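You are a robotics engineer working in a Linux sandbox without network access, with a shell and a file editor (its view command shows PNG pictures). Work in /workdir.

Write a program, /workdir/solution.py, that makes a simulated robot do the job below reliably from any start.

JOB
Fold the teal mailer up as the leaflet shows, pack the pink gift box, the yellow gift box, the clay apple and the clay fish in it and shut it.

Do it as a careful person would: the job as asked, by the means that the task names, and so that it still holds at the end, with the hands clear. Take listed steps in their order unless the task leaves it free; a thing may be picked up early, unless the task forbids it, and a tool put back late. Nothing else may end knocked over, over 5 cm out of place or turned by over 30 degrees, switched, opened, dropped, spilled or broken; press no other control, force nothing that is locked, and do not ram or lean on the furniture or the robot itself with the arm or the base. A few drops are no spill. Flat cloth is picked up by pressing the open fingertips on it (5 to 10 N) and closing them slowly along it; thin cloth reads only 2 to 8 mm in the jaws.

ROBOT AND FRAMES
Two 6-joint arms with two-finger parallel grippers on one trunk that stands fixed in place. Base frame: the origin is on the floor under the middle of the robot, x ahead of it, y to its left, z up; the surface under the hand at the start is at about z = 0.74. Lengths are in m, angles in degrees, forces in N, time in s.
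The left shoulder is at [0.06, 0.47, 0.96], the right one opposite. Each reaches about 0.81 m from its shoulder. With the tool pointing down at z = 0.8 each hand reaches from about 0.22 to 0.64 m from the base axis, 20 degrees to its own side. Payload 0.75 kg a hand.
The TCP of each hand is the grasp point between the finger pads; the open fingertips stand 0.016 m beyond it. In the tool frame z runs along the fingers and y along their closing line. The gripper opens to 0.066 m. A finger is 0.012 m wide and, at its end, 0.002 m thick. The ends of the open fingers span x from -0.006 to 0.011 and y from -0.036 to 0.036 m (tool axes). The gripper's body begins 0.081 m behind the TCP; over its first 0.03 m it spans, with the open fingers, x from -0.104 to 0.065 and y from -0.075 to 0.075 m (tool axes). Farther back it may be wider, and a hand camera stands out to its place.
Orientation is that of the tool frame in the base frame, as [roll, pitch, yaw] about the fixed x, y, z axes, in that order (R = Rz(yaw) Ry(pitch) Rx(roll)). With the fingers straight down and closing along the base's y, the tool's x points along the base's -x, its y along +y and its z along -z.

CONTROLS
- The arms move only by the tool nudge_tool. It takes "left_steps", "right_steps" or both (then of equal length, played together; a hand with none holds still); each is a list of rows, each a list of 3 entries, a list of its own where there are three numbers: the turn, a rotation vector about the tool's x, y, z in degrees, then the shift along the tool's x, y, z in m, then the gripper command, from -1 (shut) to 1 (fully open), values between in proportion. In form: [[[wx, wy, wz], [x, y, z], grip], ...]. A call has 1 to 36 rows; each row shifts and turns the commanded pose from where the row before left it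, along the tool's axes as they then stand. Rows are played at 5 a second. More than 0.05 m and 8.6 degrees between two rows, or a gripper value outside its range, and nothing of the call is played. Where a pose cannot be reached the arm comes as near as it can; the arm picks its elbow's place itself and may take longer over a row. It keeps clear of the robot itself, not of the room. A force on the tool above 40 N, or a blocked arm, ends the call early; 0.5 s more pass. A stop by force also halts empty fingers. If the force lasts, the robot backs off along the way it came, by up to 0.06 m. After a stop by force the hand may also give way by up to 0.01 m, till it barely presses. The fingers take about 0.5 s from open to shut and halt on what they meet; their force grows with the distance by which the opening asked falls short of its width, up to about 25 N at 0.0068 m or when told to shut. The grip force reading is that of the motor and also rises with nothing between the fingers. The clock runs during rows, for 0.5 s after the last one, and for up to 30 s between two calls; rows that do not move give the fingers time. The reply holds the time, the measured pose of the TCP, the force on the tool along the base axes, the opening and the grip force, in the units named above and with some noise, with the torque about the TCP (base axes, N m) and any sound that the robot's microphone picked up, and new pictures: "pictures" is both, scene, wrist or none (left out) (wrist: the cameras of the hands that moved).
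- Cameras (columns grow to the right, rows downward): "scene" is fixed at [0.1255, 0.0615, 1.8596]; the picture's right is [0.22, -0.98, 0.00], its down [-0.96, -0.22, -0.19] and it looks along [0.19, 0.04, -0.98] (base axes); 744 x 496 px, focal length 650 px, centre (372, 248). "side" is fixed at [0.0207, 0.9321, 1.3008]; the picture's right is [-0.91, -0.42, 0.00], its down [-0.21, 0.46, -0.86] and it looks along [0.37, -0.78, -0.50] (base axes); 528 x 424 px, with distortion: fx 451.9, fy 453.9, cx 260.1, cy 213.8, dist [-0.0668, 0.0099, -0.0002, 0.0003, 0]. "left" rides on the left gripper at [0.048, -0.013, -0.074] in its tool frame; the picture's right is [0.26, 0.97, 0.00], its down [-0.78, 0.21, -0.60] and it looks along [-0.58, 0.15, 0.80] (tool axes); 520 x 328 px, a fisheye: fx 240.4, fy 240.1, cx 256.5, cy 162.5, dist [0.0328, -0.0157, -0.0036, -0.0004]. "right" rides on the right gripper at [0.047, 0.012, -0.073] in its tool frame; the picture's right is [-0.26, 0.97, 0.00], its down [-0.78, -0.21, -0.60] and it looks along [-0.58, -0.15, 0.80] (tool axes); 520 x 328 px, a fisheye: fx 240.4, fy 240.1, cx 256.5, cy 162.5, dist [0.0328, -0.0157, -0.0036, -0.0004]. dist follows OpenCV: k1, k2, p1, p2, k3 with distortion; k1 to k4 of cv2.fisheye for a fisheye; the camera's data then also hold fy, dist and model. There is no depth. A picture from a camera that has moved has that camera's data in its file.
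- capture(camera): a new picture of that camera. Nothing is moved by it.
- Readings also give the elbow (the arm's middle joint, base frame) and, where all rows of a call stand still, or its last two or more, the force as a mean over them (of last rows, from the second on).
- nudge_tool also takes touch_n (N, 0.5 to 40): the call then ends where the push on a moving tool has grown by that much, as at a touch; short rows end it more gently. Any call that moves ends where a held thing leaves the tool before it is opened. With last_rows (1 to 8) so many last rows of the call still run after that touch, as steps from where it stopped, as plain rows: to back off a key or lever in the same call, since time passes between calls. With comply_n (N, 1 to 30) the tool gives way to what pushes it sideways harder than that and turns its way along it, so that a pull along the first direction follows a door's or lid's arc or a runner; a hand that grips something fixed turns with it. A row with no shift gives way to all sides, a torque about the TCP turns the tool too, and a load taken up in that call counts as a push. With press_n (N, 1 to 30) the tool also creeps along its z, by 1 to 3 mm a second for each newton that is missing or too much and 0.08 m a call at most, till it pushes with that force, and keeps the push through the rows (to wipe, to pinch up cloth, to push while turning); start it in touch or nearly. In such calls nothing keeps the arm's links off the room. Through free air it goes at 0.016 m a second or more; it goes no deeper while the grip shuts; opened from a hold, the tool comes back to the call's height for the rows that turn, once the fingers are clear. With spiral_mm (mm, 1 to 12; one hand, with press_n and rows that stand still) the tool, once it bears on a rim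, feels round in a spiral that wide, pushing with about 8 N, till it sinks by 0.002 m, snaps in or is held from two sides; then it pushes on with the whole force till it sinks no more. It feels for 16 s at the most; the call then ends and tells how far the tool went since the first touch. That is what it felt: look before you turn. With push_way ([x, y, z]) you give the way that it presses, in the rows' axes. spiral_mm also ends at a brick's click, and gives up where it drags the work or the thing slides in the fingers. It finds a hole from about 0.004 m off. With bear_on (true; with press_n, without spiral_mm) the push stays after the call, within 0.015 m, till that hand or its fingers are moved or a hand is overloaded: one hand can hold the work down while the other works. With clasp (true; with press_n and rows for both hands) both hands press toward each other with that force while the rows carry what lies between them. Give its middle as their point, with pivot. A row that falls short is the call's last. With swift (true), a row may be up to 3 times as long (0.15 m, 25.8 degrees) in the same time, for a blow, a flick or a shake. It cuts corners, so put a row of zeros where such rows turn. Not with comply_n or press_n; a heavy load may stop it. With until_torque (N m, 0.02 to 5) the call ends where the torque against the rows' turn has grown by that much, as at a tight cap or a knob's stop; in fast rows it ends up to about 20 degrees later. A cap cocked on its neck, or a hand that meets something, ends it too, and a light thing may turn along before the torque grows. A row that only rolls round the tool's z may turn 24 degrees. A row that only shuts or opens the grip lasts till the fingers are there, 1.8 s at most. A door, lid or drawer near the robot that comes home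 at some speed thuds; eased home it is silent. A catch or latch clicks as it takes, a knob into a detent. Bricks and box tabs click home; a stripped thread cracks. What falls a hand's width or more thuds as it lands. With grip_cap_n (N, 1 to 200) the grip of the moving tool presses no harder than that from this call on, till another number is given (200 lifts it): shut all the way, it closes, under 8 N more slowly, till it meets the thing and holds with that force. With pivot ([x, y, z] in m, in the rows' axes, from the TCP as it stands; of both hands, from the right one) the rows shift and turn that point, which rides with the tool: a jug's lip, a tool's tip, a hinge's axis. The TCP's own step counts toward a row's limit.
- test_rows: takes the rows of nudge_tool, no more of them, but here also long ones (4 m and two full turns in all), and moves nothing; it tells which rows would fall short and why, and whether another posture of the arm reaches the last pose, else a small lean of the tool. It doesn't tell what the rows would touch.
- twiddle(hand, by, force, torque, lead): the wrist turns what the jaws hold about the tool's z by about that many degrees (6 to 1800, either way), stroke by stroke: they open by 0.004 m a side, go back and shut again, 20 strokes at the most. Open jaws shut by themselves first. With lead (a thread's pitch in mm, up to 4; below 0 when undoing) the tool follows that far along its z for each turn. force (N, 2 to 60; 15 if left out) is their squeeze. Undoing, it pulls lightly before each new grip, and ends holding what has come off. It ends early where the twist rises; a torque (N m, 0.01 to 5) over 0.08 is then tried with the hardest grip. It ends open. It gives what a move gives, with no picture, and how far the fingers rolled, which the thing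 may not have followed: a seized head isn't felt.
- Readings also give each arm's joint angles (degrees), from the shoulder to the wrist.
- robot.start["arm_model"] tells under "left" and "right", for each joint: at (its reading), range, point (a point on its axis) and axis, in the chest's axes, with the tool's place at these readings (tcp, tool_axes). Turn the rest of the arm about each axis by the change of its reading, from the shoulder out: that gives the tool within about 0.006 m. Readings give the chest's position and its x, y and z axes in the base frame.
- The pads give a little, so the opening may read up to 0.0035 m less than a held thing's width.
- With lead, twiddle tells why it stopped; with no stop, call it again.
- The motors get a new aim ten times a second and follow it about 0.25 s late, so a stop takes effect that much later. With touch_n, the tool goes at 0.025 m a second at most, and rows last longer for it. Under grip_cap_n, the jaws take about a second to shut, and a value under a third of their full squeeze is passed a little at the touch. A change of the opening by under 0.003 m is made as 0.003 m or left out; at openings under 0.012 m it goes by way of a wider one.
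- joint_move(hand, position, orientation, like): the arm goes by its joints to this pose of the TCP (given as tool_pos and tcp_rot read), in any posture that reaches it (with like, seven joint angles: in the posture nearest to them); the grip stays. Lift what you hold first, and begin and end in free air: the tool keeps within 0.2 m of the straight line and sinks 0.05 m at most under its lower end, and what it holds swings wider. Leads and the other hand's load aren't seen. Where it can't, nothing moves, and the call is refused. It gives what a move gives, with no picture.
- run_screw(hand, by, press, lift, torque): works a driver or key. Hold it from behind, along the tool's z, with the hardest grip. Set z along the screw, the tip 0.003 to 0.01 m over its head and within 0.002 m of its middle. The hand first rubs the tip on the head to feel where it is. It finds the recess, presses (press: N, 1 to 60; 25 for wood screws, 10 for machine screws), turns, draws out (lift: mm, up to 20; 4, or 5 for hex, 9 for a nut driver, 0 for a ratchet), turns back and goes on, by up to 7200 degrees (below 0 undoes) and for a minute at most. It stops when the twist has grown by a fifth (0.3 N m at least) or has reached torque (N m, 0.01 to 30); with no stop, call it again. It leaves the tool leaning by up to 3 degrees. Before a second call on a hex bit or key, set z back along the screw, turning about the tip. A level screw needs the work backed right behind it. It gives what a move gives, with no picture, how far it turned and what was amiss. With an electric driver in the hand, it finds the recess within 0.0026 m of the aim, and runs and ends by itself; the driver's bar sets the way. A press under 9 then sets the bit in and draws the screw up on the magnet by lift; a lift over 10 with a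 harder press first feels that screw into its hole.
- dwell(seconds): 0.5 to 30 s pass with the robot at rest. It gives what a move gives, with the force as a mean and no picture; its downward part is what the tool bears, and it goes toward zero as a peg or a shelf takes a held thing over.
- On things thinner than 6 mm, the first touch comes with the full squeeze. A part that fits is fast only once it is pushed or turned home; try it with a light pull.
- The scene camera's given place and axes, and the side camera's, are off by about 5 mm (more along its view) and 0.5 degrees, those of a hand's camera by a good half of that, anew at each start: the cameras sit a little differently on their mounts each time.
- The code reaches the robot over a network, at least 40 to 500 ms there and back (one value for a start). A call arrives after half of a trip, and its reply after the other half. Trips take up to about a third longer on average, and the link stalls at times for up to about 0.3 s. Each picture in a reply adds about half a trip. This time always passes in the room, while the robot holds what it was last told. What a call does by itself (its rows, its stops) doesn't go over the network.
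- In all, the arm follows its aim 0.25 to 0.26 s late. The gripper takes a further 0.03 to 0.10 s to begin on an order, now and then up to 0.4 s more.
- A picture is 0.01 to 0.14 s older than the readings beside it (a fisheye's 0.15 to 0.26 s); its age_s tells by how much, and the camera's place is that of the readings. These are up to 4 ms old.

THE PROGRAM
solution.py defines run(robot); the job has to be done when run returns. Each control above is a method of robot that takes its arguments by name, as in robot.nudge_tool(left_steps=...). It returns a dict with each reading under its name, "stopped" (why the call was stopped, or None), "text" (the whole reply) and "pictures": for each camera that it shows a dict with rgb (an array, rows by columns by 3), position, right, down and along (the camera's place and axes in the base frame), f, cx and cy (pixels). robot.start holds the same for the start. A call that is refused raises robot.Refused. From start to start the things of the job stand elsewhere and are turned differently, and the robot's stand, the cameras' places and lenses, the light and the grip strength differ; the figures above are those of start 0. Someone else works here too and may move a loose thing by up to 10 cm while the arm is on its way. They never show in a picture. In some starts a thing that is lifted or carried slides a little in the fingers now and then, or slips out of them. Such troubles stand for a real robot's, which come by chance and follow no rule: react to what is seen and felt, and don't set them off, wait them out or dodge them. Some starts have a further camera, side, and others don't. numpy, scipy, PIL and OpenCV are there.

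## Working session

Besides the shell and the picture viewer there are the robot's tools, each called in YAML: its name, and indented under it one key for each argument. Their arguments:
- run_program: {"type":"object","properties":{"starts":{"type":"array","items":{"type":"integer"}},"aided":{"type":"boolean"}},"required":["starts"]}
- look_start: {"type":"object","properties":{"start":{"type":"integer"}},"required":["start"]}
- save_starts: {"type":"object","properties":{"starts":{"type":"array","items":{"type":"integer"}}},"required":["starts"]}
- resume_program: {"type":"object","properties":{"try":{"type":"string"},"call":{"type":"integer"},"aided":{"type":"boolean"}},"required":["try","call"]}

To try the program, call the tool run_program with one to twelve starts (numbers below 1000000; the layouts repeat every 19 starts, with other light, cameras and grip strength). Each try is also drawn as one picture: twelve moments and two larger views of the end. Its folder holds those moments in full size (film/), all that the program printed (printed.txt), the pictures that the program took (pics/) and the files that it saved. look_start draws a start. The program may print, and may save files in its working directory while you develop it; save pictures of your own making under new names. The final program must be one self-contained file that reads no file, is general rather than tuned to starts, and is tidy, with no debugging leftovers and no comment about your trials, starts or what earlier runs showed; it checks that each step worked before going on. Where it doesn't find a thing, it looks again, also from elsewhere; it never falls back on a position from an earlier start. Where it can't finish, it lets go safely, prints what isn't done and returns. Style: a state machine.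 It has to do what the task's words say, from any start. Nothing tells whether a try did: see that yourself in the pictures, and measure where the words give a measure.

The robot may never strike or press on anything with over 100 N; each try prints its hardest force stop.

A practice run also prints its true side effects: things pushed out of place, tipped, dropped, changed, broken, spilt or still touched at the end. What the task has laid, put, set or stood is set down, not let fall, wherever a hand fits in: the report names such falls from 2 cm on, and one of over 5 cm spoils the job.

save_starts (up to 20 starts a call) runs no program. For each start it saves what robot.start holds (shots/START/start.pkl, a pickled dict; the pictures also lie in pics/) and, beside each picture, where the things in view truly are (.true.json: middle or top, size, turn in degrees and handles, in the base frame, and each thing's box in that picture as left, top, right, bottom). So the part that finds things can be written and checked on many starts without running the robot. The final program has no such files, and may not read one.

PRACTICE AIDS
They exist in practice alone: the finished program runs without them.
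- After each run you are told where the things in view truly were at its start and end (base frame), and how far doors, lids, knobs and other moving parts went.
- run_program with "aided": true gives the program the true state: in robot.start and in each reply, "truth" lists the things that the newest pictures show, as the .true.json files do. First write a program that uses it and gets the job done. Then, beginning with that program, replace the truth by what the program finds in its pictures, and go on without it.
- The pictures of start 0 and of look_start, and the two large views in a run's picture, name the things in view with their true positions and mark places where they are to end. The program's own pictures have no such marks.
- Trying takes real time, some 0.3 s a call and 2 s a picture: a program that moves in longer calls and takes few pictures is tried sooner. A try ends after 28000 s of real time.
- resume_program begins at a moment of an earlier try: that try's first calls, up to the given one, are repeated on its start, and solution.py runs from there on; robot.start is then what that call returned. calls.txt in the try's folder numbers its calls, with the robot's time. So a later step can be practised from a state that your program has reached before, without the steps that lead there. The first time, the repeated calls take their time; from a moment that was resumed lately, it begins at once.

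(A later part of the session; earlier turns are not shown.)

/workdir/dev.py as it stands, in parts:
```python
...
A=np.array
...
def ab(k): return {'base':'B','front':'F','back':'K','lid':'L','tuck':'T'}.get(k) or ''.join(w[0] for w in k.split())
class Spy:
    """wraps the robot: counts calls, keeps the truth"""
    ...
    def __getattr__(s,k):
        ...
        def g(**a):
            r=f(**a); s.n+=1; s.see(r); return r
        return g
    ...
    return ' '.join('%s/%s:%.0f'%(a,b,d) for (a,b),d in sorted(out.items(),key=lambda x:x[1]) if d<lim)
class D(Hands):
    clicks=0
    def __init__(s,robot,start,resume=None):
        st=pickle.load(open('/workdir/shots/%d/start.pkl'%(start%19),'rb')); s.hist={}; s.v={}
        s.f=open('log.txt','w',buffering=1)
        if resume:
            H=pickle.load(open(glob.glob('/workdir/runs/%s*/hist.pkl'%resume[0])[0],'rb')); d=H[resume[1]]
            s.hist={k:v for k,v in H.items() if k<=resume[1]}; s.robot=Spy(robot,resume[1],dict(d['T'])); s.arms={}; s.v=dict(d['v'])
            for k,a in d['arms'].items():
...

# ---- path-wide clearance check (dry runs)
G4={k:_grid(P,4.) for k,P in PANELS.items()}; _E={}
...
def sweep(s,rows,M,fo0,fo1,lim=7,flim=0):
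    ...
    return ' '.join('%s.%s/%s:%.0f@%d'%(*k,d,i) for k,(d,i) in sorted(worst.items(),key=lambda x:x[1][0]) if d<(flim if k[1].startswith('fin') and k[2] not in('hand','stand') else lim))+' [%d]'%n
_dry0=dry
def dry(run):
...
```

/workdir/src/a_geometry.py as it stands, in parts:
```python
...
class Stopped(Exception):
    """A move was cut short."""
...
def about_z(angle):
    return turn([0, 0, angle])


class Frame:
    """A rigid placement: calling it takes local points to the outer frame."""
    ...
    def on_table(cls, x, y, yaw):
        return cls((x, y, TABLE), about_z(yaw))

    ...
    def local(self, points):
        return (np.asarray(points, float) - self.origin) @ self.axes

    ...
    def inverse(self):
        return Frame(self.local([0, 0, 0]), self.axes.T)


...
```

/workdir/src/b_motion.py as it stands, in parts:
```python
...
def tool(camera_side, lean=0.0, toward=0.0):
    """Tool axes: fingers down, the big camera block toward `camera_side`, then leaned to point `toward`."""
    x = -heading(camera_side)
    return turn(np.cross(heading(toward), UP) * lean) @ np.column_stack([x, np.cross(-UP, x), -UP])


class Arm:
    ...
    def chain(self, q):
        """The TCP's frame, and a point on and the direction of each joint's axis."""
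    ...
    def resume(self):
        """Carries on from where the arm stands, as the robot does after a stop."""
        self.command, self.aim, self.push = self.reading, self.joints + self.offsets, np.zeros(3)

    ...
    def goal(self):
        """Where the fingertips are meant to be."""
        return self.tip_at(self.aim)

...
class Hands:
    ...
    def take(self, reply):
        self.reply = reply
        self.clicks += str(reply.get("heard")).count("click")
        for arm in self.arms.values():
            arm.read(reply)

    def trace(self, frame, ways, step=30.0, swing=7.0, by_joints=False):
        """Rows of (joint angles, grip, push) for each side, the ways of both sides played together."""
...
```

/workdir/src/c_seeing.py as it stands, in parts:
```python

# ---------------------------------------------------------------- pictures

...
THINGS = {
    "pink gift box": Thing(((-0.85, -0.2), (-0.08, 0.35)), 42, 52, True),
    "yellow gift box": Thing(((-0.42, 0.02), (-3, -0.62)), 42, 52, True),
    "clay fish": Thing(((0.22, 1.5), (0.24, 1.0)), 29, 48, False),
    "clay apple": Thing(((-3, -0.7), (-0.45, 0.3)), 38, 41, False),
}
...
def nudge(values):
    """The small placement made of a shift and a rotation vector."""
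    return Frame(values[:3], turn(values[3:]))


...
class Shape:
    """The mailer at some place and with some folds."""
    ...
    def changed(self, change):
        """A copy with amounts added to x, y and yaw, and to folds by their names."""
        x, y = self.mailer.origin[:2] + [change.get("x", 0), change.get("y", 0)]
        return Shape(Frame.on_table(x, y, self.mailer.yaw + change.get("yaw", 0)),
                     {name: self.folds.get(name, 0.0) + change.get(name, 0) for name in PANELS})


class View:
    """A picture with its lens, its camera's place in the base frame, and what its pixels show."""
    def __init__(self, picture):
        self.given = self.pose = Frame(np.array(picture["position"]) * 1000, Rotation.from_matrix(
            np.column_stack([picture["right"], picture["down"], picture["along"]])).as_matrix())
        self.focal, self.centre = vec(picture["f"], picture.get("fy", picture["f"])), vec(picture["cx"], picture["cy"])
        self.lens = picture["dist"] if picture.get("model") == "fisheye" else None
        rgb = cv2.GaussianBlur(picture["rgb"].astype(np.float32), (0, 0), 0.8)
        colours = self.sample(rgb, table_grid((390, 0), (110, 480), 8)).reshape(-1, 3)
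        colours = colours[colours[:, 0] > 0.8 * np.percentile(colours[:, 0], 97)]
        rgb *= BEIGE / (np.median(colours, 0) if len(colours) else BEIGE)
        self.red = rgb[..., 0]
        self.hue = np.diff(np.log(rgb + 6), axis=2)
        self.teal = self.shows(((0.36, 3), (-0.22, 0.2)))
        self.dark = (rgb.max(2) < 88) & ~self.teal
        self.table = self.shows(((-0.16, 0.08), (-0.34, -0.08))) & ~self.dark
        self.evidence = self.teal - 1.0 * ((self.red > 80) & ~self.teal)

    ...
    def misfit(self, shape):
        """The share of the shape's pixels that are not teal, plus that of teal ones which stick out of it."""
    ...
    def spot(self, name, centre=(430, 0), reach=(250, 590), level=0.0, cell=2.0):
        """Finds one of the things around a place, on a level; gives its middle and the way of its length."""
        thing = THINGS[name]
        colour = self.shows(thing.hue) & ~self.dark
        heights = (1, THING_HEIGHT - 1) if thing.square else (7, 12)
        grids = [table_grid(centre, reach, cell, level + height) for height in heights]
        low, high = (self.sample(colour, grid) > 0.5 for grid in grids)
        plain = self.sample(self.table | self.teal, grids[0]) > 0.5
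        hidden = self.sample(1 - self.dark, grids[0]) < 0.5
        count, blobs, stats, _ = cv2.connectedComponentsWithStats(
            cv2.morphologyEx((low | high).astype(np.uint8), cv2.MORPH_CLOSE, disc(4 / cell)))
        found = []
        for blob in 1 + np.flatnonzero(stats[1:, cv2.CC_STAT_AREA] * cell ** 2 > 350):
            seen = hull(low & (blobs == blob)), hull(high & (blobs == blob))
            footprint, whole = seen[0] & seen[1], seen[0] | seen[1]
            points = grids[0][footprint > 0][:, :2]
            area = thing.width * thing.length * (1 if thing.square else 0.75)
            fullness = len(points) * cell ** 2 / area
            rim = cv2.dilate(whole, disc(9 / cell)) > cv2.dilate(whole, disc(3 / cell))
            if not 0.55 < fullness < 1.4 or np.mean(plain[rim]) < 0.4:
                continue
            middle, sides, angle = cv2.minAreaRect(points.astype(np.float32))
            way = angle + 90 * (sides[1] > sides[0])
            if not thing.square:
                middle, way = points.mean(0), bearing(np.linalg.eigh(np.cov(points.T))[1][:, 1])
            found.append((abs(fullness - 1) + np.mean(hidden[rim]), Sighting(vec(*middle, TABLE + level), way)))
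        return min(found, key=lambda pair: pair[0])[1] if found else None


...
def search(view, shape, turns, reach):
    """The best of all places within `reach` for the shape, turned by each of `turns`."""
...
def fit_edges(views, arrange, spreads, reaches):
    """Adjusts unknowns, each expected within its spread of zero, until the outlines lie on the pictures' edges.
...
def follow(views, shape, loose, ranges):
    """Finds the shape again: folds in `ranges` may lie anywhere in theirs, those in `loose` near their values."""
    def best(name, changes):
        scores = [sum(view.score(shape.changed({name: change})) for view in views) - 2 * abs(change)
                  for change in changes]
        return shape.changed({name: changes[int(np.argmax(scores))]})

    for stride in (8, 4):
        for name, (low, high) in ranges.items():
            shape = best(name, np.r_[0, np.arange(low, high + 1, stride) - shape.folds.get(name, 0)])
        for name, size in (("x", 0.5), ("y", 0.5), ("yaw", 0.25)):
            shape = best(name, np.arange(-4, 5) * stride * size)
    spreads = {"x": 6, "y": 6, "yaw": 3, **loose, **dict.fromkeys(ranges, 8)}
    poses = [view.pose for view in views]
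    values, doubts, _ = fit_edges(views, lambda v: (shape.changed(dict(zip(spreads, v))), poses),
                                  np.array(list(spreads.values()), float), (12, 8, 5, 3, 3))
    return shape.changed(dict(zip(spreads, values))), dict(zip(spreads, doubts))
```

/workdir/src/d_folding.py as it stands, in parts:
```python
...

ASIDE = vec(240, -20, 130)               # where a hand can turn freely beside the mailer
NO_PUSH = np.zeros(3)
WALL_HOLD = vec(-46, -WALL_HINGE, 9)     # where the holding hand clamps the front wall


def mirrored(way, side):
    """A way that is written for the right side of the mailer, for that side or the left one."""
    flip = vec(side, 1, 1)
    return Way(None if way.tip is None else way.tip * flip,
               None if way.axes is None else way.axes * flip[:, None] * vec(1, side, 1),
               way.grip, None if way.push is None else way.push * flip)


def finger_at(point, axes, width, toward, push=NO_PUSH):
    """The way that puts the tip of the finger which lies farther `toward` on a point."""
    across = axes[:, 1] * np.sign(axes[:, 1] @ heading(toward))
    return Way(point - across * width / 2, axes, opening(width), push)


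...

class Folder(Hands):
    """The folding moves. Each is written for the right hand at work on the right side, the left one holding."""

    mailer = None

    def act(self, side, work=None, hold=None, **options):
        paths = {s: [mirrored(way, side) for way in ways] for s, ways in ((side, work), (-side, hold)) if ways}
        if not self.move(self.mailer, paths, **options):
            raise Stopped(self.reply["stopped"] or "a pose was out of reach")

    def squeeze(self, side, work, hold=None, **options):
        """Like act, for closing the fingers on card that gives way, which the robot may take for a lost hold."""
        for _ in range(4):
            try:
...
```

```bash
cd /workdir && python3 - <<'E'
p='src/c_seeing.py'; s=open(p).read()
s=s.replace('((-0.85, -0.2), (-0.08, 0.35))','((-0.55, -0.16), (-0.12, 0.2))').replace('((-0.42, 0.02), (-3, -0.62))','((-0.32, 0.0), (-3, -0.5))')
s=s.replace('((0.22, 1.5), (0.24, 1.0))','((0.13, 1.0), (0.06, 0.6))').replace('((-3, -0.7), (-0.45, 0.3))','((-3, -0.48), (-0.45, 0.2))').replace('((0.36, 3), (-0.22, 0.2))','((0.36, 3), (-0.25, 0.08))')
s=s.replace('''            if not 0.55 < fullness < 1.4 or np.mean(plain[rim]) < 0.4:
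''','''            if not 0.55 < fullness < 1.45 or np.mean(plain[rim]) < 0.4 or np.mean(high[footprint > 0]) < 0.4:
''')
open(p,'w').write(s)
E
cat > src/c_watching.py <<'E'


# ---------------------------------------------------------------- looking

ASIDE = vec(240, -20, 130)               # where a hand can turn freely beside the mailer
NO_PUSH = np.zeros(3)
WATCHING = Way(vec(240, -30, 180), about_z(8) @ tool(90, 48, 180), OPEN, NO_PUSH)
GAUGING = [Way(vec(200, -10, 230), tool(180, 22, 180)), Way(vec(250, 0, 110), tool(180, 52, 180)),
           Way(vec(210, -20, 160), tool(262, 38, 160)), Way(vec(155, 30, 130), tool(225, 12, 225)),
           Way(vec(155, -40, 130), tool(130, 10, 130)), WATCHING]
CAMERAS = {"right": 1, "left": -1, "scene": None}
LOOSE = {"front": 2, "back": 3, "lid": 3, "tuck": 2, "left wing": 2, "right wing": 2}


def mirrored(way, side):
    """A way that is written for the right side of the mailer, for that side or the left one."""
    flip = vec(side, 1, 1)
    return Way(None if way.tip is None else way.tip * flip,
               None if way.axes is None else way.axes * flip[:, None] * vec(1, side, 1),
               way.grip, None if way.push is None else way.push * flip)


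class Watcher(Hands):
    """Keeps track of the mailer's place and folds, and of what the arms' and cameras' data are off by."""

    def __init__(self, robot):
        super().__init__(robot)
        self.mounts = dict.fromkeys(CAMERAS, Frame())
        self.shape = None

    @property
    def mailer(self):
        return self.shape.mailer

    @property
    def folds(self):
        return {name: self.shape.folds.get(name, 0.0) for name in PANELS}

    def assume(self, folds):
        self.shape = Shape(self.mailer, {**self.folds, **folds})

    def go(self, frame, ways, **options):
        if not self.move(frame, ways, **options):
            raise Stopped(self.reply["stopped"] or "a pose was out of reach")

    def both(self, frame, ways, **options):
        """Moves the hands as each other's mirror image."""
        self.go(frame, {side: [mirrored(way, side) for way in ways] for side in SIDES}, **options)

    def camera_pose(self, view, offsets, mount):
        if view.arm is None:
            return view.given @ mount
        true, read = view.arm.chain(view.joints + offsets)[0], view.arm.chain(view.joints)[0]
        return true @ read.inverse() @ view.given @ mount

    def view(self, camera):
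        self.take(self.robot.capture(camera=camera))
        view = View(self.reply["pictures"][camera])
        view.camera, view.arm = camera, self.arms.get(CAMERAS[camera])
        view.joints = view.arm and view.arm.joints
        view.pose = self.camera_pose(view, view.arm and view.arm.offsets, self.mounts[camera])
        return view

    def calibrate(self, views):
        """Finds what the joints and cameras are off by from views of the flat blank; tells how well they fit."""
        def split(values):
            offsets = {"right": self.arms[1].offsets + values[3:9], "left": self.arms[-1].offsets + values[9:15]}
            mounts = {camera: self.mounts[camera] @ nudge(part) for camera, part in zip(CAMERAS, np.split(values[15:], 3))}
            return self.shape.changed(dict(zip(("x", "y", "yaw"), values))), offsets, mounts

        def arrange(values):
            shape, offsets, mounts = split(values)
            return shape, [self.camera_pose(view, offsets.get(view.camera), mounts[view.camera]) for view in views]

        spreads = vec(15, 15, 2, *[1, 1, 1, 4, 2, 4] * 2, *[3, 3, 5, 0.3, 0.3, 0.3] * 2, 5, 5, 10, 0.5, 0.5, 0.5)
        values, _, good = fit_edges(views, arrange, spreads, (36, 26, 18, 12, 8, 5, 3, 3))
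        self.shape, offsets, self.mounts = split(values)
        for arm in self.arms.values():
            arm.aim, arm.offsets = arm.aim + offsets[arm.name] - arm.offsets, offsets[arm.name]
        return good

    def gauge(self):
        """Takes pictures of the flat blank from many poses of the hands, and calibrates by them."""
        stance = Frame.on_table(350, np.clip(self.mailer.origin[1] * 0.7, -110, 110), -90)
        views = []
        for way in GAUGING:
            self.both(stance, [way], by_joints=True)
            views += [self.view("right"), self.view("left")]
        views.append(self.view("scene"))
        self.shape = search(views[-1], self.shape, range(-30, 31, 6), 120)
        return self.calibrate(views)

    def glance(self, cameras, ranges=None):
        """Finds the mailer again with the cameras as they stand; folds in `ranges` may lie anywhere in theirs."""
        views = [self.view(camera) for camera in cameras]
        shape = follow(views, self.shape, LOOSE, ranges or {})
        if "scene" in cameras and views[-1].misfit(shape) > 0.06:
            moved = follow(views, search(views[-1], shape, range(-60, 61, 6), 140), LOOSE, ranges or {})
            shape = min((shape, moved), key=views[-1].misfit)
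        self.shape = shape
        return views

    def look(self, ranges=None):
        """Like glance, with both hands put where their cameras see the mailer from its sides."""
        self.both(self.mailer, [WATCHING], by_joints=True)
        return self.glance(list(CAMERAS), ranges)
E
python3 - <<'E'
import re
p='/workdir/src/c_seeing.py'; s=open(p).read()
s=s.replace('''    values, doubts, _ = fit_edges(views, lambda v: (shape.changed(dict(zip(spreads, v))), poses),
                                  np.array(list(spreads.values()), float), (12, 8, 5, 3, 3))
    return shape.changed(dict(zip(spreads, values))), dict(zip(spreads, doubts))''','''    values, _, _ = fit_edges(views, lambda v: (shape.changed(dict(zip(spreads, v))), poses),
                             np.array(list(spreads.values()), float), (12, 8, 5, 3, 3))
    return shape.changed(dict(zip(spreads, values)))''')
open(p,'w').write(s)
p='/workdir/src/d_folding.py'; s=open(p).read()
s=s.replace('''ASIDE = vec(240, -20, 130)               # where a hand can turn freely beside the mailer
NO_PUSH = np.zeros(3)
''','')
i=s.index('def mirrored'); j=s.index('def finger_at'); s=s[:i]+s[j:]
s=s.replace('class Folder(Hands):','class Folder(Watcher):').replace('''    mailer = None

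''','').replace('''        if not self.move(self.mailer, paths, **options):
            raise Stopped(self.reply["stopped"] or "a pose was out of reach")''','''        self.go(self.mailer, paths, **options)''')
open(p,'w').write(s)
E
cp dev.py dev_old.py; python3 - <<'E'
s=open('/workdir/dev_old.py').read()
head=s[:s.index('class D(Hands):')]
sw=s[s.index('# ---- path-wide clearance check'):s.index('_dry0=dry')]
open('/workdir/dev.py','w').write(head+sw+'''
V=vec
def harness(Base):
    class X(Base):
        """the real program, logged, with its state kept for resuming and the truth beside its estimates"""
        snap=None; dry=False
        def __init__(s,robot,resume=None):
            s.hist={}; s.f=open('log.txt','w',buffering=1)
            if resume:
                H=pickle.load(open(glob.glob('/workdir/runs/%s*/hist.pkl'%resume[0])[0],'rb')); T,d=pickle.loads(H[resume[1]])
                s.hist={k:v for k,v in H.items() if k<=resume[1]}; s.__dict__.update(d); s.robot=Spy(robot,resume[1],T); s.reply=robot.start
            else: Base.__init__(s,Spy(robot))
        def log(s,*a): print(*a,file=sys.stdout if s.dry else s.f)
        def save(s):
            if s.dry: return
            s.hist[s.robot.n]=pickle.dumps((s.robot.T,{k:v for k,v in s.__dict__.items() if k not in('robot','hist','f','reply','snap') and not callable(v) or k=='shape'}))
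            pickle.dump(s.hist,open('hist.pkl','wb'))
        def tag(s):
            f=sys._getframe(2)
            while f.f_code.co_name in('go','act','squeeze','both','aside','glance','look','move','wait','hold_down','let_go'): f=f.f_back
            return '%s:%d'%(f.f_code.co_name[:10],f.f_lineno)
        def angles(s):
            T=s.robot.T
            if 'teal mailer' not in T: return ''
            m=T['teal mailer']
            return 'M%s y%d t%d '%(np.round(A(m['centre'])*1e3).astype(int).tolist(),m['yaw'],m['tilt'])+' '.join('%s=%.0f'%(ab(k),t['now']) for k,t in sorted(T.items()) if k in s.robot.fresh and abs(t.get('now',0))>0.7)
        def move(s,F,ways,fo=None,**kw):
            tag=s.tag()
            if s.dry:
                rows=s.trace(F,ways,**{k:v for k,v in kw.items() if k in('step','swing','by_joints')}); s.rows=getattr(s,'rows',0)+len(next(iter(rows.values())))+4
                if s.shape: print(tag,sweep(s,rows,s.mailer,s.folds,s.folds),*[rows[k][-1][0].round().astype(int).tolist() for k in rows])
                for k,r in rows.items(): TRACE.extend((tag,k,q,g) for q,g,_ in r)
                return Base.move(s,F,ways,**kw)
            ok=Base.move(s,F,ways,**kw); s.save(); o='%d %s'%(s.robot.n,tag)
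            for k in ways:
                a=s.arms[k]; p=F.local(a.pose.origin)
                o+=' %s%s e%s F%s w%.0f'%('R' if k>0 else 'L',p.round().astype(int).tolist(),(p-F.local(a.goal.origin)).round().astype(int).tolist(),(a.force@F.axes).round().astype(int).tolist(),a.width)
            ex=[l[:90] for l in s.reply['text'].split('\\n') if not l.startswith(('time','left_','right_','chest','stops so')) and 'joints allow' not in l]
            if s.snap:
                fr=set(); reply=s.reply
                for c in s.snap.split(): s.robot.capture(camera=c); fr|=s.robot.fresh; s.save()
                s.robot.fresh=fr; o+=' | '+s.angles()
            s.log(o.replace(', ',','),ex or '','' if ok else 'STOPPED'); return ok
        def wait(s,t):
            if not s.dry: Base.wait(s,t); s.save()
        def play(s,c,**k):
            if not s.dry: return Base.play(s,c,**k)
            for a in s.arms.values(): a.joints=a.aim-a.offsets
            return True
        def view(s,camera):
            if s.dry: return None
            v=Base.view(s,camera); v.picture=s.reply['pictures'][camera]; v.fresh=set(s.robot.fresh); v.start=v.pose; s.save(); return v
        def dump(s,kind,views,**k):
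            pickle.dump(dict(T=s.robot.T,fresh=set().union(*[v.fresh for v in views]),views=[(v.picture,v.camera,v.arm,v.joints,v.start) for v in views],**k),open('%s%03d.pkl'%(kind,s.robot.n),'wb'))
        def calibrate(s,views):
            s.dump('cal',views,shape=s.shape); g=Base.calibrate(s,views); s.save()
            s.log(s.robot.n,'CAL good %.2f'%g,s.mailer.origin.round(1),round(s.mailer.yaw,1),s.angles(),*[a.offsets.round(1) for a in s.arms.values()],*[m.origin.round(1) for m in s.mounts.values()]); return g
        def glance(s,cameras,ranges=None):
            if s.dry: return []
            before=s.shape; views=Base.glance(s,cameras,ranges); s.dump('look',views,shape=before,ranges=ranges); s.save()
            s.robot.fresh=set().union(*[v.fresh for v in views])
            s.log(s.robot.n,'LOOK',s.tag(),'%.0f,%.0f,%.1f'%(*s.mailer.origin[:2],s.mailer.yaw),' '.join('%s=%.0f'%(ab(k),a) for k,a in sorted(s.folds.items()) if abs(a)>1.5),'mis',*['%.2f'%v.misfit(s.shape) for v in views],'\\n      TRUE',s.angles(),'t=%.0f'%s.reply['time'])
            return views
    return X
TRACE=[]
class DryBot:
    def __init__(s,i=14): s.start=pickle.load(open('/workdir/shots/%d/start.pkl'%i,'rb'))
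    def __getattr__(s,k): return lambda **a:{}
def dryjob(Base,x=378,y=0,yaw=-90,i=14,**folds):
    os.makedirs('/tmp/dry',exist_ok=True); os.chdir('/tmp/dry')
    d=harness(Base)(DryBot(i)); d.dry=True; d.shape=Shape(Frame.on_table(x,y,yaw),folds); return d
def load(f):
    d=pickle.load(open(f,'rb')); vs=[]
    for p,c,arm,j,pose in d['views']:
        v=View(p); v.camera,v.arm,v.joints,v.pose,v.picture=c,arm,j,pose,p; vs.append(v)
    d['views']=vs; return d
''')
E
cat > t3.py <<'E'
from dev import *
for y in(-150,0,160):
    d=dryjob(Watcher,350,y,-90)
    d.both(Frame.on_table(0,0,-90),[Way(V(480,310,240),tool(90))],by_joints=True)
    stance = Frame.on_table(350, np.clip(y * 0.7, -110, 110), -90)
    for way in GAUGING: d.both(stance,[way],by_joints=True)
E
python3 t3.py
```

```text
<module>:4  [15] [-2, -19, 122, 0, 77, -2] [-2, -19, 122, 0, 77, -2]
<module>:6  [18] [17, -10, 118, 23, 67, -81] [47, 11, 93, 17, 61, -50]
<module>:6  [25] [-10, 14, 133, 60, 64, -143] [28, 18, 125, 85, 44, -131]
<module>:6  [48] [8, -12, 143, 53, 43, 158] [47, 6, 122, 40, 22, -159]
<module>:6  [49] [27, 15, 106, 13, 64, -114] [48, 39, 66, 12, 75, -90]
<module>:6  [23] [40, -2, 128, 0, 43, 0] [61, 25, 89, -4, 57, 23]
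<module>:6  [18] [-7, 0, 131, 49, 73, -40] [32, 8, 121, 63, 50, -19]
<module>:4  [15] [-2, -19, 122, 0, 77, -2] [-2, -19, 122, 0, 77, -2]
<module>:6  [15] [34, -1, 109, 21, 61, -64] [34, -1, 109, 21, 61, -64]
<module>:6  [21] [10, 14, 133, 74, 54, -138] [10, 14, 133, 74, 54, -138]Traceback (most recent call last):
  File "/workdir/t3.py", line 6, in <module>
    for way in GAUGING: d.both(stance,[way],by_joints=True)
                        ~~~~~~^^^^^^^^^^^^^^^^^^^^^^^^^^^^^
  File "/workdir/src/c_watching.py", line 48, in both
    self.go(frame, {side: [mirrored(way, side) for way in ways] for side in SIDES}, **options)
    ~~~~~~~^^^^^^^^^^^^^^^^^^^^^^^^^^^^^^^^^^^^^^^^^^^^^^^^^^^^^^^^^^^^^^^^^^^^^^^^^^^^^^^^^^^
  File "/workdir/src/c_watching.py", line 43, in go
    if not self.move(frame, ways, **options):
           ~~~~~~~~~^^^^^^^^^^^^^^^^^^^^^^^^
  File "/workdir/dev.py", line 126, in move
    rows=s.trace(F,ways,**{k:v for k,v in kw.items() if k in('step','swing','by_joints')}); s.rows=getattr(s,'rows',0)+len(next(iter(rows.values())))+4
  File "/workdir/src/b_motion.py", line 143, in trace
    raise Trouble(f"the {arm.name} hand cannot reach {end.origin.round()}")
dev.Trouble: the right hand cannot reach [ 330. -210.  900.]
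```

```bash
cd /workdir && python3 - <<'E'
p='src/c_watching.py'; s=open(p).read()
i=s.index('GAUGING = '); j=s.index('CAMERAS =')
s=s[:i]+'''GAUGING = [Way(vec(200, -10, 230), tool(180, 22, 180)), Way(vec(250, 0, 110), tool(180, 52, 180)),
           Way(vec(160, 40, 120), tool(235, 10, 225)), Way(vec(160, -40, 140), tool(140, 4, 140)),
           Way(vec(140, -60, 110), tool(70, 16, 140)), WATCHING]
'''+s[j:]
open(p,'w').write(s)
E
python3 t3.py; cat > solution.py <<'E'
import sys; sys.path.insert(0,'/workdir')
from dev import *
def run(robot):
    d=harness(Watcher)(robot)
    d.both(Frame.on_table(0,0,-90),[Way(V(480,310,240),tool(90))],by_joints=True)
    v=d.view('scene'); d.shape=search(v,Shape(Frame.on_table(360,0,-90),{}),range(-180,180,6),250)
    d.log({n:v.spot(n) is not None for n in THINGS})
    d.gauge(); d.look()
E
```

```text
<module>:4  [15] [-2, -19, 122, 0, 77, -2] [-2, -19, 122, 0, 77, -2]
<module>:6  [18] [17, -10, 118, 23, 67, -81] [47, 11, 93, 17, 61, -50]
<module>:6  [25] [-10, 14, 133, 60, 64, -143] [28, 18, 125, 85, 44, -131]
<module>:6  [21] [27, 16, 105, 11, 62, -123] [48, 40, 66, 10, 74, -100]
<module>:6  [20] [39, 0, 123, 1, 53, -12] [59, 27, 83, -1, 66, 9]
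<module>:6  [16] [43, -3, 136, 4, 31, 60] [63, 24, 97, -5, 44, 87]
<module>:6  [28] [-7, 0, 131, 49, 73, -40] [32, 8, 121, 63, 50, -19]
<module>:4  [15] [-2, -19, 122, 0, 77, -2] [-2, -19, 122, 0, 77, -2]
<module>:6  [15] [34, -1, 109, 21, 61, -64] [34, -1, 109, 21, 61, -64]
<module>:6  [21] [10, 14, 133, 74, 54, -138] [10, 14, 133, 74, 54, -138]
<module>:6  [16] [39, 26, 90, 11, 66, -111] [39, 26, 90, 11, 66, -111]
<module>:6  [20] [51, 12, 106, 0, 57, 1] [51, 12, 106, 0, 57, 1]
<module>:6  [16] [56, 10, 119, -3, 35, 78] [56, 10, 119, -3, 35, 78]
<module>:6  [29] [14, 1, 129, 58, 60, -29] [14, 1, 129, 58, 60, -29]
<module>:4  [15] [-2, -19, 122, 0, 77, -2] [-2, -19, 122, 0, 77, -2]
<module>:6  [18] [47, 12, 92, 17, 61, -49] [16, -10, 118, 23, 67, -82]
<module>:6  [25] [29, 19, 125, 85, 44, -131] [-11, 14, 133, 59, 65, -144]
<module>:6  [21] [48, 40, 64, 10, 75, -100] [26, 16, 106, 11, 62, -124]
<module>:6  [20] [59, 28, 82, -1, 66, 10] [38, -1, 124, 1, 53, -12]
<module>:6  [16] [64, 25, 96, -5, 45, 87] [42, -4, 137, 4, 31, 58]
<module>:6  [28] [32, 8, 120, 63, 49, -18] [-8, 0, 131, 48, 74, -40]
```

run_program:
  starts: [14,5,8,13]
  aided: true

```text
start 14: the program crashed; ended at 4 s after 2 calls; force stops 0; side effects: none; picture: runs/064_start14/film.png
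truly, at the start (base frame, m): teal mailer middle [0.339, 0.064, 0.741], turned -83.0 degrees; pink gift box middle [0.525, -0.199, 0.749], turned 72.0 degrees; teal mailer inside top [0.343, 0.064, 0.743], turned -83.0 degrees; yellow gift box middle [0.371, -0.387, 0.749], turned -4.0 degrees; clay apple middle [0.308, 0.327, 0.749], turned -77.0 degrees; clay fish middle [0.536, 0.374, 0.75], turned 1.0 degrees; teal mailer left back ear middle [0.413, 0.189, 0.741], turned to 0.0 degrees (shut 90.0, open 0.0); teal mailer left inner wall middle [0.318, 0.251, 0.741], turned to 0.0 degrees (shut 90.0, open 0.0); teal mailer left wall top middle [0.321, 0.219, 0.741], turned to 0.0 degrees (shut 90.0, open 0.0); teal mailer left outer wall middle [0.325, 0.186, 0.741], turned to -0.0 degrees (shut 90.0, open 0.0); teal mailer left lid wing middle [0.503, 0.187, 0.741], turned to 0.0 degrees (shut 90.0, open 0.0); teal mailer right front ear middle [0.266, -0.062, 0.741], turned to -0.0 degrees (shut 90.0, open 0.0); teal mailer right outer wall middle [0.353, -0.059, 0.741], turned to -0.0 degrees (shut 90.0, open 0.0); teal mailer right wall top middle [0.357, -0.091, 0.741], turned to 0.0 degrees (shut 90.0, open 0.0); teal mailer back wall middle [0.427, 0.074, 0.741], turned to -0.0 degrees (shut 90.0, open 0.0); teal mailer right inner wall middle [0.36, -0.123, 0.741], turned to 0.0 degrees (shut 90.0, open 0.0)
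truly, at the end (base frame, m): teal mailer middle [0.339, 0.064, 0.741], turned -83.0 degrees; pink gift box middle [0.525, -0.199, 0.749], turned 72.0 degrees; teal mailer inside top [0.343, 0.064, 0.743], turned -83.0 degrees; yellow gift box middle [0.371, -0.387, 0.749], turned -4.0 degrees; clay apple middle [0.308, 0.327, 0.749], turned -77.0 degrees; clay fish middle [0.536, 0.374, 0.75], turned 1.0 degrees; blue peg middle [0.31, -0.68, 0.748], turned 5.0 degrees; teal mailer left inner wall middle [0.318, 0.251, 0.741], turned to 0.0 degrees (shut 90.0, open 0.0); red peg middle [0.31, -0.74, 0.748], turned -2.0 degrees; teal mailer left wall top middle [0.321, 0.219, 0.741], turned to 0.0 degrees (shut 90.0, open 0.0); tub middle [0.47, -0.71, 0.762], turned -90.0 degrees; teal mailer left outer wall middle [0.325, 0.186, 0.741], turned to -0.0 degrees (shut 90.0, open 0.0); teal mailer left back ear middle [0.413, 0.189, 0.741], turned to 0.0 degrees (shut 90.0, open 0.0); teal mailer left front ear middle [0.239, 0.169, 0.741], turned to -0.0 degrees (shut 90.0, open 0.0); teal mailer left lid wing middle [0.503, 0.187, 0.741], turned to 0.0 degrees (shut 90.0, open 0.0); teal mailer right inner wall middle [0.36, -0.123, 0.741], turned to 0.0 degrees (shut 90.0, open 0.0)
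truly, parts that move: teal mailer left back ear turns from 90 (shut) to 0 (open) degrees: 0 at the start, 0 to 0 on the way, 0 at the end; teal mailer left inner wall turns from 90 (shut) to 0 (open) degrees: 0 at the start, 0 to 0 on the way, 0 at the end; teal mailer left wall top turns from 90 (shut) to 0 (open) degrees: 0 at the start, 0 to 0 on the way, 0 at the end; teal mailer left outer wall turns from 90 (shut) to 0 (open) degrees: -0 at the start, -0 to -0 on the way, -0 at the end; teal mailer left lid wing turns from 90 (shut) to 0 (open) degrees: 0 at the start, 0 to 0 on the way, 0 at the end; teal mailer right front ear turns from 90 (shut) to 0 (open) degrees: -0 at the start, -0 to -0 on the way, -0 at the end; teal mailer right outer wall turns from 90 (shut) to 0 (open) degrees: -0 at the start, -0 to -0 on the way, -0 at the end; teal mailer right wall top turns from 90 (shut) to 0 (open) degrees: 0 at the start, 0 to 0 on the way, 0 at the end
Traceback (most recent call last):
  File "solution.py", line 6, in run
    v=d.view('scene'); d.shape=search(v,Shape(Frame.on_table(360,0,-90),{}),range(-180,180,6),250)
  File "/workdir/dev.py", line 148, in view
    v=Base.view(s,camera); v.picture=s.reply['pictures'][camera]; v.fresh=set(s.robot.fresh); v.start=v.pose; s.save(); return v
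  File "/workdir/src/c_watching.py", line 57, in view
    self.take(self.robot.capture(camera=camera))
    ~~~~~~~~~^^^^^^^^^^^^^^^^^^^^^^^^^^^^^^^^^^^
  File "/workdir/src/b_motion.py", line 127, in take
    arm.read(reply)
    ~~~~~~~~^^^^^^^
  File "/workdir/src/b_motion.py", line 83, in read
    axes = Rotation.from_euler("xyz", reply[self.name + "_tcp_rot"], degrees=True).as_matrix()
                                      ~~~~~^^^^^^^^^^^^^^^^^^^^^^^^
KeyError: 'right_tcp_rot'

start 5: the program crashed; ended at 4 s after 2 calls; force stops 0; side effects: none; picture: runs/064_start5/film.png
truly, at the start (base frame, m): teal mailer middle [0.337, 0.062, 0.741], turned -95.0 degrees; pink gift box middle [0.441, -0.215, 0.749], turned 115.0 degrees; teal mailer inside top [0.341, 0.062, 0.743], turned -95.0 degrees; yellow gift box middle [0.326, -0.275, 0.749], turned -135.0 degrees; clay apple middle [0.236, 0.359, 0.749], turned 95.0 degrees; clay fish middle [0.346, 0.36, 0.75], turned -124.0 degrees; teal mailer right wall top middle [0.323, -0.093, 0.741], turned to 0.0 degrees (shut 90.0, open 0.0); teal mailer right inner wall middle [0.321, -0.125, 0.741], turned to 0.0 degrees (shut 90.0, open 0.0); teal mailer right outer wall middle [0.326, -0.06, 0.741], turned to -0.0 degrees (shut 90.0, open 0.0); teal mailer right back ear middle [0.414, -0.061, 0.741], turned to 0.0 degrees (shut 90.0, open 0.0); teal mailer right front ear middle [0.24, -0.046, 0.741], turned to -0.0 degrees (shut 90.0, open 0.0); teal mailer right lid wing middle [0.504, -0.056, 0.741], turned to 0.0 degrees (shut 90.0, open 0.0); teal mailer back wall middle [0.425, 0.055, 0.741], turned to -0.0 degrees (shut 90.0, open 0.0); teal mailer front wall middle [0.249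, 0.07, 0.741], turned to 0.0 degrees (shut 90.0, open 0.0); teal mailer left inner wall middle [0.353, 0.25, 0.741], turned to 0.0 degrees (shut 90.0, open 0.0); teal mailer left wall top middle [0.35, 0.218, 0.741], turned to 0.0 degrees (shut 90.0, open 0.0)
truly, at the end (base frame, m): teal mailer middle [0.337, 0.062, 0.741], turned -95.0 degrees; pink gift box middle [0.441, -0.215, 0.749], turned 115.0 degrees; teal mailer inside top [0.341, 0.062, 0.743], turned -95.0 degrees; yellow gift box middle [0.326, -0.275, 0.749], turned -135.0 degrees; clay apple middle [0.236, 0.359, 0.749], turned 95.0 degrees; clay fish middle [0.346, 0.36, 0.75], turned -124.0 degrees; blue peg middle [0.26, -0.68, 0.748], turned 5.0 degrees; teal mailer left inner wall middle [0.353, 0.25, 0.741], turned to 0.0 degrees (shut 90.0, open 0.0); tub middle [0.42, -0.71, 0.762], turned -90.0 degrees; teal mailer left wall top middle [0.35, 0.218, 0.741], turned to 0.0 degrees (shut 90.0, open 0.0); red peg middle [0.26, -0.74, 0.748], turned -2.0 degrees; teal mailer left outer wall middle [0.347, 0.185, 0.741], turned to -0.0 degrees (shut 90.0, open 0.0); teal mailer left front ear middle [0.26, 0.186, 0.741], turned to -0.0 degrees (shut 90.0, open 0.0); teal mailer left back ear middle [0.433, 0.171, 0.741], turned to 0.0 degrees (shut 90.0, open 0.0); teal mailer right inner wall middle [0.321, -0.125, 0.741], turned to 0.0 degrees (shut 90.0, open 0.0)
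truly, parts that move: teal mailer right wall top turns from 90 (shut) to 0 (open) degrees: 0 at the start, 0 to 0 on the way, 0 at the end; teal mailer right inner wall turns from 90 (shut) to 0 (open) degrees: 0 at the start, 0 to 0 on the way, 0 at the end; teal mailer right outer wall turns from 90 (shut) to 0 (open) degrees: -0 at the start, -0 to -0 on the way, -0 at the end; teal mailer right back ear turns from 90 (shut) to 0 (open) degrees: 0 at the start, 0 to 0 on the way, 0 at the end; teal mailer right front ear turns from 90 (shut) to 0 (open) degrees: -0 at the start, -0 to -0 on the way, -0 at the end; teal mailer right lid wing turns from 90 (shut) to 0 (open) degrees: 0 at the start, 0 to 0 on the way, 0 at the end; teal mailer back wall turns from 90 (shut) to 0 (open) degrees: -0 at the start, -0 to -0 on the way, -0 at the end; teal mailer front wall turns from 90 (shut) to 0 (open) degrees: 0 at the start, 0 to 0 on the way, 0 at the end
Traceback (most recent call last):
  File "solution.py", line 6, in run
    v=d.view('scene'); d.shape=search(v,Shape(Frame.on_table(360,0,-90),{}),range(-180,180,6),250)
  File "/workdir/dev.py", line 148, in view
    v=Base.view(s,camera); v.picture=s.reply['pictures'][camera]; v.fresh=set(s.robot.fresh); v.start=v.pose; s.save(); return v
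  File "/workdir/src/c_watching.py", line 57, in view
    self.take(self.robot.capture(camera=camera))
    ~~~~~~~~~^^^^^^^^^^^^^^^^^^^^^^^^^^^^^^^^^^^
  File "/workdir/src/b_motion.py", line 127, in take
    arm.read(reply)
    ~~~~~~~~^^^^^^^
  File "/workdir/src/b_motion.py", line 83, in read
    axes = Rotation.from_euler("xyz", reply[self.name + "_tcp_rot"], degrees=True).as_matrix()
                                      ~~~~~^^^^^^^^^^^^^^^^^^^^^^^^
KeyError: 'right_tcp_rot'

start 8: the program crashed; ended at 4 s after 2 calls; force stops 0; side effects: none; picture: runs/064_start8/film.png
truly, at the start (base frame, m): teal mailer middle [0.415, -0.021, 0.741], turned -23.0 degrees; pink gift box middle [0.422, -0.298, 0.749], turned 158.0 degrees; teal mailer inside top [0.416, -0.017, 0.743], turned -23.0 degrees; yellow gift box middle [0.63, -0.199, 0.749], turned 81.0 degrees; clay apple middle [0.31, 0.287, 0.749], turned -110.0 degrees; clay fish middle [0.316, 0.164, 0.75], turned -129.0 degrees; teal mailer left front ear middle [0.274, -0.056, 0.741], turned to -0.0 degrees (shut 90.0, open 0.0); teal mailer left inner wall middle [0.242, 0.052, 0.741], turned to -0.0 degrees (shut 90.0, open 0.0); teal mailer left wall top middle [0.271, 0.04, 0.741], turned to -0.0 degrees (shut 90.0, open 0.0); teal mailer left back ear middle [0.342, 0.104, 0.741], turned to 0.0 degrees (shut 90.0, open 0.0); teal mailer left outer wall middle [0.302, 0.027, 0.741], turned to -0.0 degrees (shut 90.0, open 0.0); teal mailer front wall middle [0.38, -0.102, 0.741], turned to 0.0 degrees (shut 90.0, open 0.0); teal mailer left lid wing middle [0.388, 0.182, 0.741], turned to 0.0 degrees (shut 90.0, open 0.0); teal mailer back wall middle [0.449, 0.061,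 0.741], turned to -0.0 degrees (shut 90.0, open 0.0); teal mailer lid middle [0.483, 0.14, 0.741], turned to -0.0 degrees (shut 90.0, open 0.0); teal mailer right front ear middle [0.488, -0.147, 0.741], turned to -0.0 degrees (shut 90.0, open 0.0)
truly, at the end (base frame, m): teal mailer middle [0.415, -0.021, 0.741], turned -23.0 degrees; pink gift box middle [0.422, -0.298, 0.749], turned 158.0 degrees; teal mailer inside top [0.416, -0.017, 0.743], turned -23.0 degrees; yellow gift box middle [0.63, -0.199, 0.749], turned 81.0 degrees; clay apple middle [0.31, 0.287, 0.749], turned -110.0 degrees; clay fish middle [0.316, 0.164, 0.75], turned -129.0 degrees; blue peg middle [0.36, -0.78, 0.748], turned 5.0 degrees; teal mailer left lid wing middle [0.388, 0.182, 0.741], turned to 0.0 degrees (shut 90.0, open 0.0); teal mailer tuck flap middle [0.516, 0.217, 0.741], turned to -0.0 degrees (shut 90.0, open 0.0); white tray middle [0.45, 0.79, 0.755], turned -90.0 degrees; red peg middle [0.36, -0.84, 0.748], turned -2.0 degrees
truly, parts that move: teal mailer left front ear turns from 90 (shut) to 0 (open) degrees: -0 at the start, -0 to -0 on the way, -0 at the end; teal mailer left inner wall turns from 90 (shut) to 0 (open) degrees: -0 at the start, -0 to -0 on the way, -0 at the end; teal mailer left wall top turns from 90 (shut) to 0 (open) degrees: -0 at the start, -0 to -0 on the way, -0 at the end; teal mailer left back ear turns from 90 (shut) to 0 (open) degrees: 0 at the start, 0 to 0 on the way, 0 at the end; teal mailer left outer wall turns from 90 (shut) to 0 (open) degrees: -0 at the start, -0 to -0 on the way, -0 at the end; teal mailer front wall turns from 90 (shut) to 0 (open) degrees: 0 at the start, 0 to 0 on the way, 0 at the end; teal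 mailer left lid wing turns from 90 (shut) to 0 (open) degrees: 0 at the start, 0 to 0 on the way, 0 at the end; teal mailer back wall turns from 90 (shut) to 0 (open) degrees: -0 at the start, -0 to -0 on the way, -0 at the end
Traceback (most recent call last):
  File "solution.py", line 6, in run
    v=d.view('scene'); d.shape=search(v,Shape(Frame.on_table(360,0,-90),{}),range(-180,180,6),250)
  File "/workdir/dev.py", line 148, in view
    v=Base.view(s,camera); v.picture=s.reply['pictures'][camera]; v.fresh=set(s.robot.fresh); v.start=v.pose; s.save(); return v
  File "/workdir/src/c_watching.py", line 57, in view
    self.take(self.robot.capture(camera=camera))
    ~~~~~~~~~^^^^^^^^^^^^^^^^^^^^^^^^^^^^^^^^^^^
  File "/workdir/src/b_motion.py", line 127, in take
    arm.read(reply)
    ~~~~~~~~^^^^^^^
  File "/workdir/src/b_motion.py", line 83, in read
    axes = Rotation.from_euler("xyz", reply[self.name + "_tcp_rot"], degrees=True).as_matrix()
                                      ~~~~~^^^^^^^^^^^^^^^^^^^^^^^^
KeyError: 'right_tcp_rot'

start 13: the program crashed; ended at 4 s after 2 calls; force stops 0; side effects: none; picture: runs/064_start13/film.png
truly, at the start (base frame, m): teal mailer middle [0.339, -0.133, 0.741], turned -66.0 degrees; pink gift box middle [0.314, -0.388, 0.749], turned 128.0 degrees; teal mailer inside top [0.343, -0.131, 0.743], turned -66.0 degrees; yellow gift box middle [0.644, -0.231, 0.749], turned -106.0 degrees; clay apple middle [0.549, 0.138, 0.749], turned 109.0 degrees; clay fish middle [0.344, 0.101, 0.75], turned 175.0 degrees; teal mailer left back ear middle [0.371, 0.009, 0.741], turned to 0.0 degrees (shut 90.0, open 0.0); teal mailer left wall top middle [0.276, 0.009, 0.741], turned to 0.0 degrees (shut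 90.0, open 0.0); teal mailer left inner wall middle [0.262, 0.039, 0.741], turned to 0.0 degrees (shut 90.0, open 0.0); teal mailer left outer wall middle [0.289, -0.021, 0.741], turned to -0.0 degrees (shut 90.0, open 0.0); teal mailer left lid wing middle [0.458, 0.034, 0.741], turned to 0.0 degrees (shut 90.0, open 0.0); teal mailer back wall middle [0.42, -0.097, 0.741], turned to -0.0 degrees (shut 90.0, open 0.0); teal mailer right inner wall middle [0.416, -0.305, 0.741], turned to 0.0 degrees (shut 90.0, open 0.0); teal mailer left front ear middle [0.212, -0.063, 0.741], turned to -0.0 degrees (shut 90.0, open 0.0); teal mailer right wall top middle [0.403, -0.275, 0.741], turned to 0.0 degrees (shut 90.0, open 0.0); teal mailer right outer wall middle [0.389, -0.245, 0.741], turned to -0.0 degrees (shut 90.0, open 0.0)
truly, at the end (base frame, m): teal mailer middle [0.339, -0.133, 0.741], turned -66.0 degrees; pink gift box middle [0.314, -0.388, 0.749], turned 128.0 degrees; teal mailer inside top [0.343, -0.131, 0.743], turned -66.0 degrees; yellow gift box middle [0.644, -0.231, 0.749], turned -106.0 degrees; clay apple middle [0.549, 0.138, 0.749], turned 109.0 degrees; clay fish middle [0.344, 0.101, 0.75], turned 175.0 degrees; teal mailer right inner wall middle [0.416, -0.305, 0.741], turned to 0.0 degrees (shut 90.0, open 0.0); teal mailer right front ear middle [0.307, -0.274, 0.741], turned to -0.0 degrees (shut 90.0, open 0.0); teal mailer right wall top middle [0.403, -0.275, 0.741], turned to 0.0 degrees (shut 90.0, open 0.0); teal mailer right outer wall middle [0.389, -0.245, 0.741], turned to -0.0 degrees (shut 90.0, open 0.0); white tray middle [0.4, 0.74, 0.755], turned -90.0 degrees; teal mailer right back ear middle [0.466, -0.203,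 0.741], turned to 0.0 degrees (shut 90.0, open 0.0); teal mailer front wall middle [0.259, -0.169, 0.741], turned to 0.0 degrees (shut 90.0, open 0.0); blue peg middle [0.31, -0.83, 0.748], turned 5.0 degrees
truly, parts that move: teal mailer left back ear turns from 90 (shut) to 0 (open) degrees: 0 at the start, 0 to 0 on the way, 0 at the end; teal mailer left wall top turns from 90 (shut) to 0 (open) degrees: 0 at the start, 0 to 0 on the way, 0 at the end; teal mailer left inner wall turns from 90 (shut) to 0 (open) degrees: 0 at the start, 0 to 0 on the way, 0 at the end; teal mailer left outer wall turns from 90 (shut) to 0 (open) degrees: -0 at the start, -0 to -0 on the way, -0 at the end; teal mailer left lid wing turns from 90 (shut) to 0 (open) degrees: 0 at the start, 0 to 0 on the way, 0 at the end; teal mailer back wall turns from 90 (shut) to 0 (open) degrees: -0 at the start, -0 to -0 on the way, -0 at the end; teal mailer right inner wall turns from 90 (shut) to 0 (open) degrees: 0 at the start, 0 to 0 on the way, 0 at the end; teal mailer left front ear turns from 90 (shut) to 0 (open) degrees: -0 at the start, -0 to -0 on the way, -0 at the end
Traceback (most recent call last):
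  File "solution.py", line 6, in run
    v=d.view('scene'); d.shape=search(v,Shape(Frame.on_table(360,0,-90),{}),range(-180,180,6),250)
  File "/workdir/dev.py", line 148, in view
    v=Base.view(s,camera); v.picture=s.reply['pictures'][camera]; v.fresh=set(s.robot.fresh); v.start=v.pose; s.save(); return v
  File "/workdir/src/c_watching.py", line 57, in view
    self.take(self.robot.capture(camera=camera))
    ~~~~~~~~~^^^^^^^^^^^^^^^^^^^^^^^^^^^^^^^^^^^
  File "/workdir/src/b_motion.py", line 127, in take
    arm.read(reply)
    ~~~~~~~~^^^^^^^
  File "/workdir/src/b_motion.py", line 83, in read
    axes = Rotation.from_euler("xyz", reply[self.name + "_tcp_rot"], degrees=True).as_matrix()
                                      ~~~~~^^^^^^^^^^^^^^^^^^^^^^^^
KeyError: 'right_tcp_rot'
```

```bash
cd /workdir; for r in $(ls -d runs/* | tail -4); do echo $r; grep -E "CAL|LOOK|TRUE|True|STOP" $r/log.txt | sed 's/ \+/ /g'; tail -3 $r/printed.txt; done
```

```text
runs/064_start13
    axes = Rotation.from_euler("xyz", reply[self.name + "_tcp_rot"], degrees=True).as_matrix()
                                      ~~~~~^^^^^^^^^^^^^^^^^^^^^^^^
KeyError: 'right_tcp_rot'
runs/064_start14
    axes = Rotation.from_euler("xyz", reply[self.name + "_tcp_rot"], degrees=True).as_matrix()
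                                      ~~~~~^^^^^^^^^^^^^^^^^^^^^^^^
KeyError: 'right_tcp_rot'
runs/064_start5
    axes = Rotation.from_euler("xyz", reply[self.name + "_tcp_rot"], degrees=True).as_matrix()
                                      ~~~~~^^^^^^^^^^^^^^^^^^^^^^^^
KeyError: 'right_tcp_rot'
runs/064_start8
    axes = Rotation.from_euler("xyz", reply[self.name + "_tcp_rot"], degrees=True).as_matrix()
                                      ~~~~~^^^^^^^^^^^^^^^^^^^^^^^^
KeyError: 'right_tcp_rot'
```

```bash
cd /workdir && python3 - <<'E'
p='src/c_watching.py'; s=open(p).read()
s=s.replace('''        self.take(self.robot.capture(camera=camera))
        view = View(self.reply["pictures"][camera])
''','''        view = View(self.robot.capture(camera=camera)["pictures"][camera])
''')
open(p,'w').write(s)
s=open('dev.py').read()
s=s.replace("v.picture=s.reply['pictures'][camera];","v.picture=s.robot.last['pictures'][camera];").replace("r=f(**a); s.n+=1;","r=f(**a); s.last=r; s.n+=1;")
open('dev.py','w').write(s)
E
```

```text
(no output)
```

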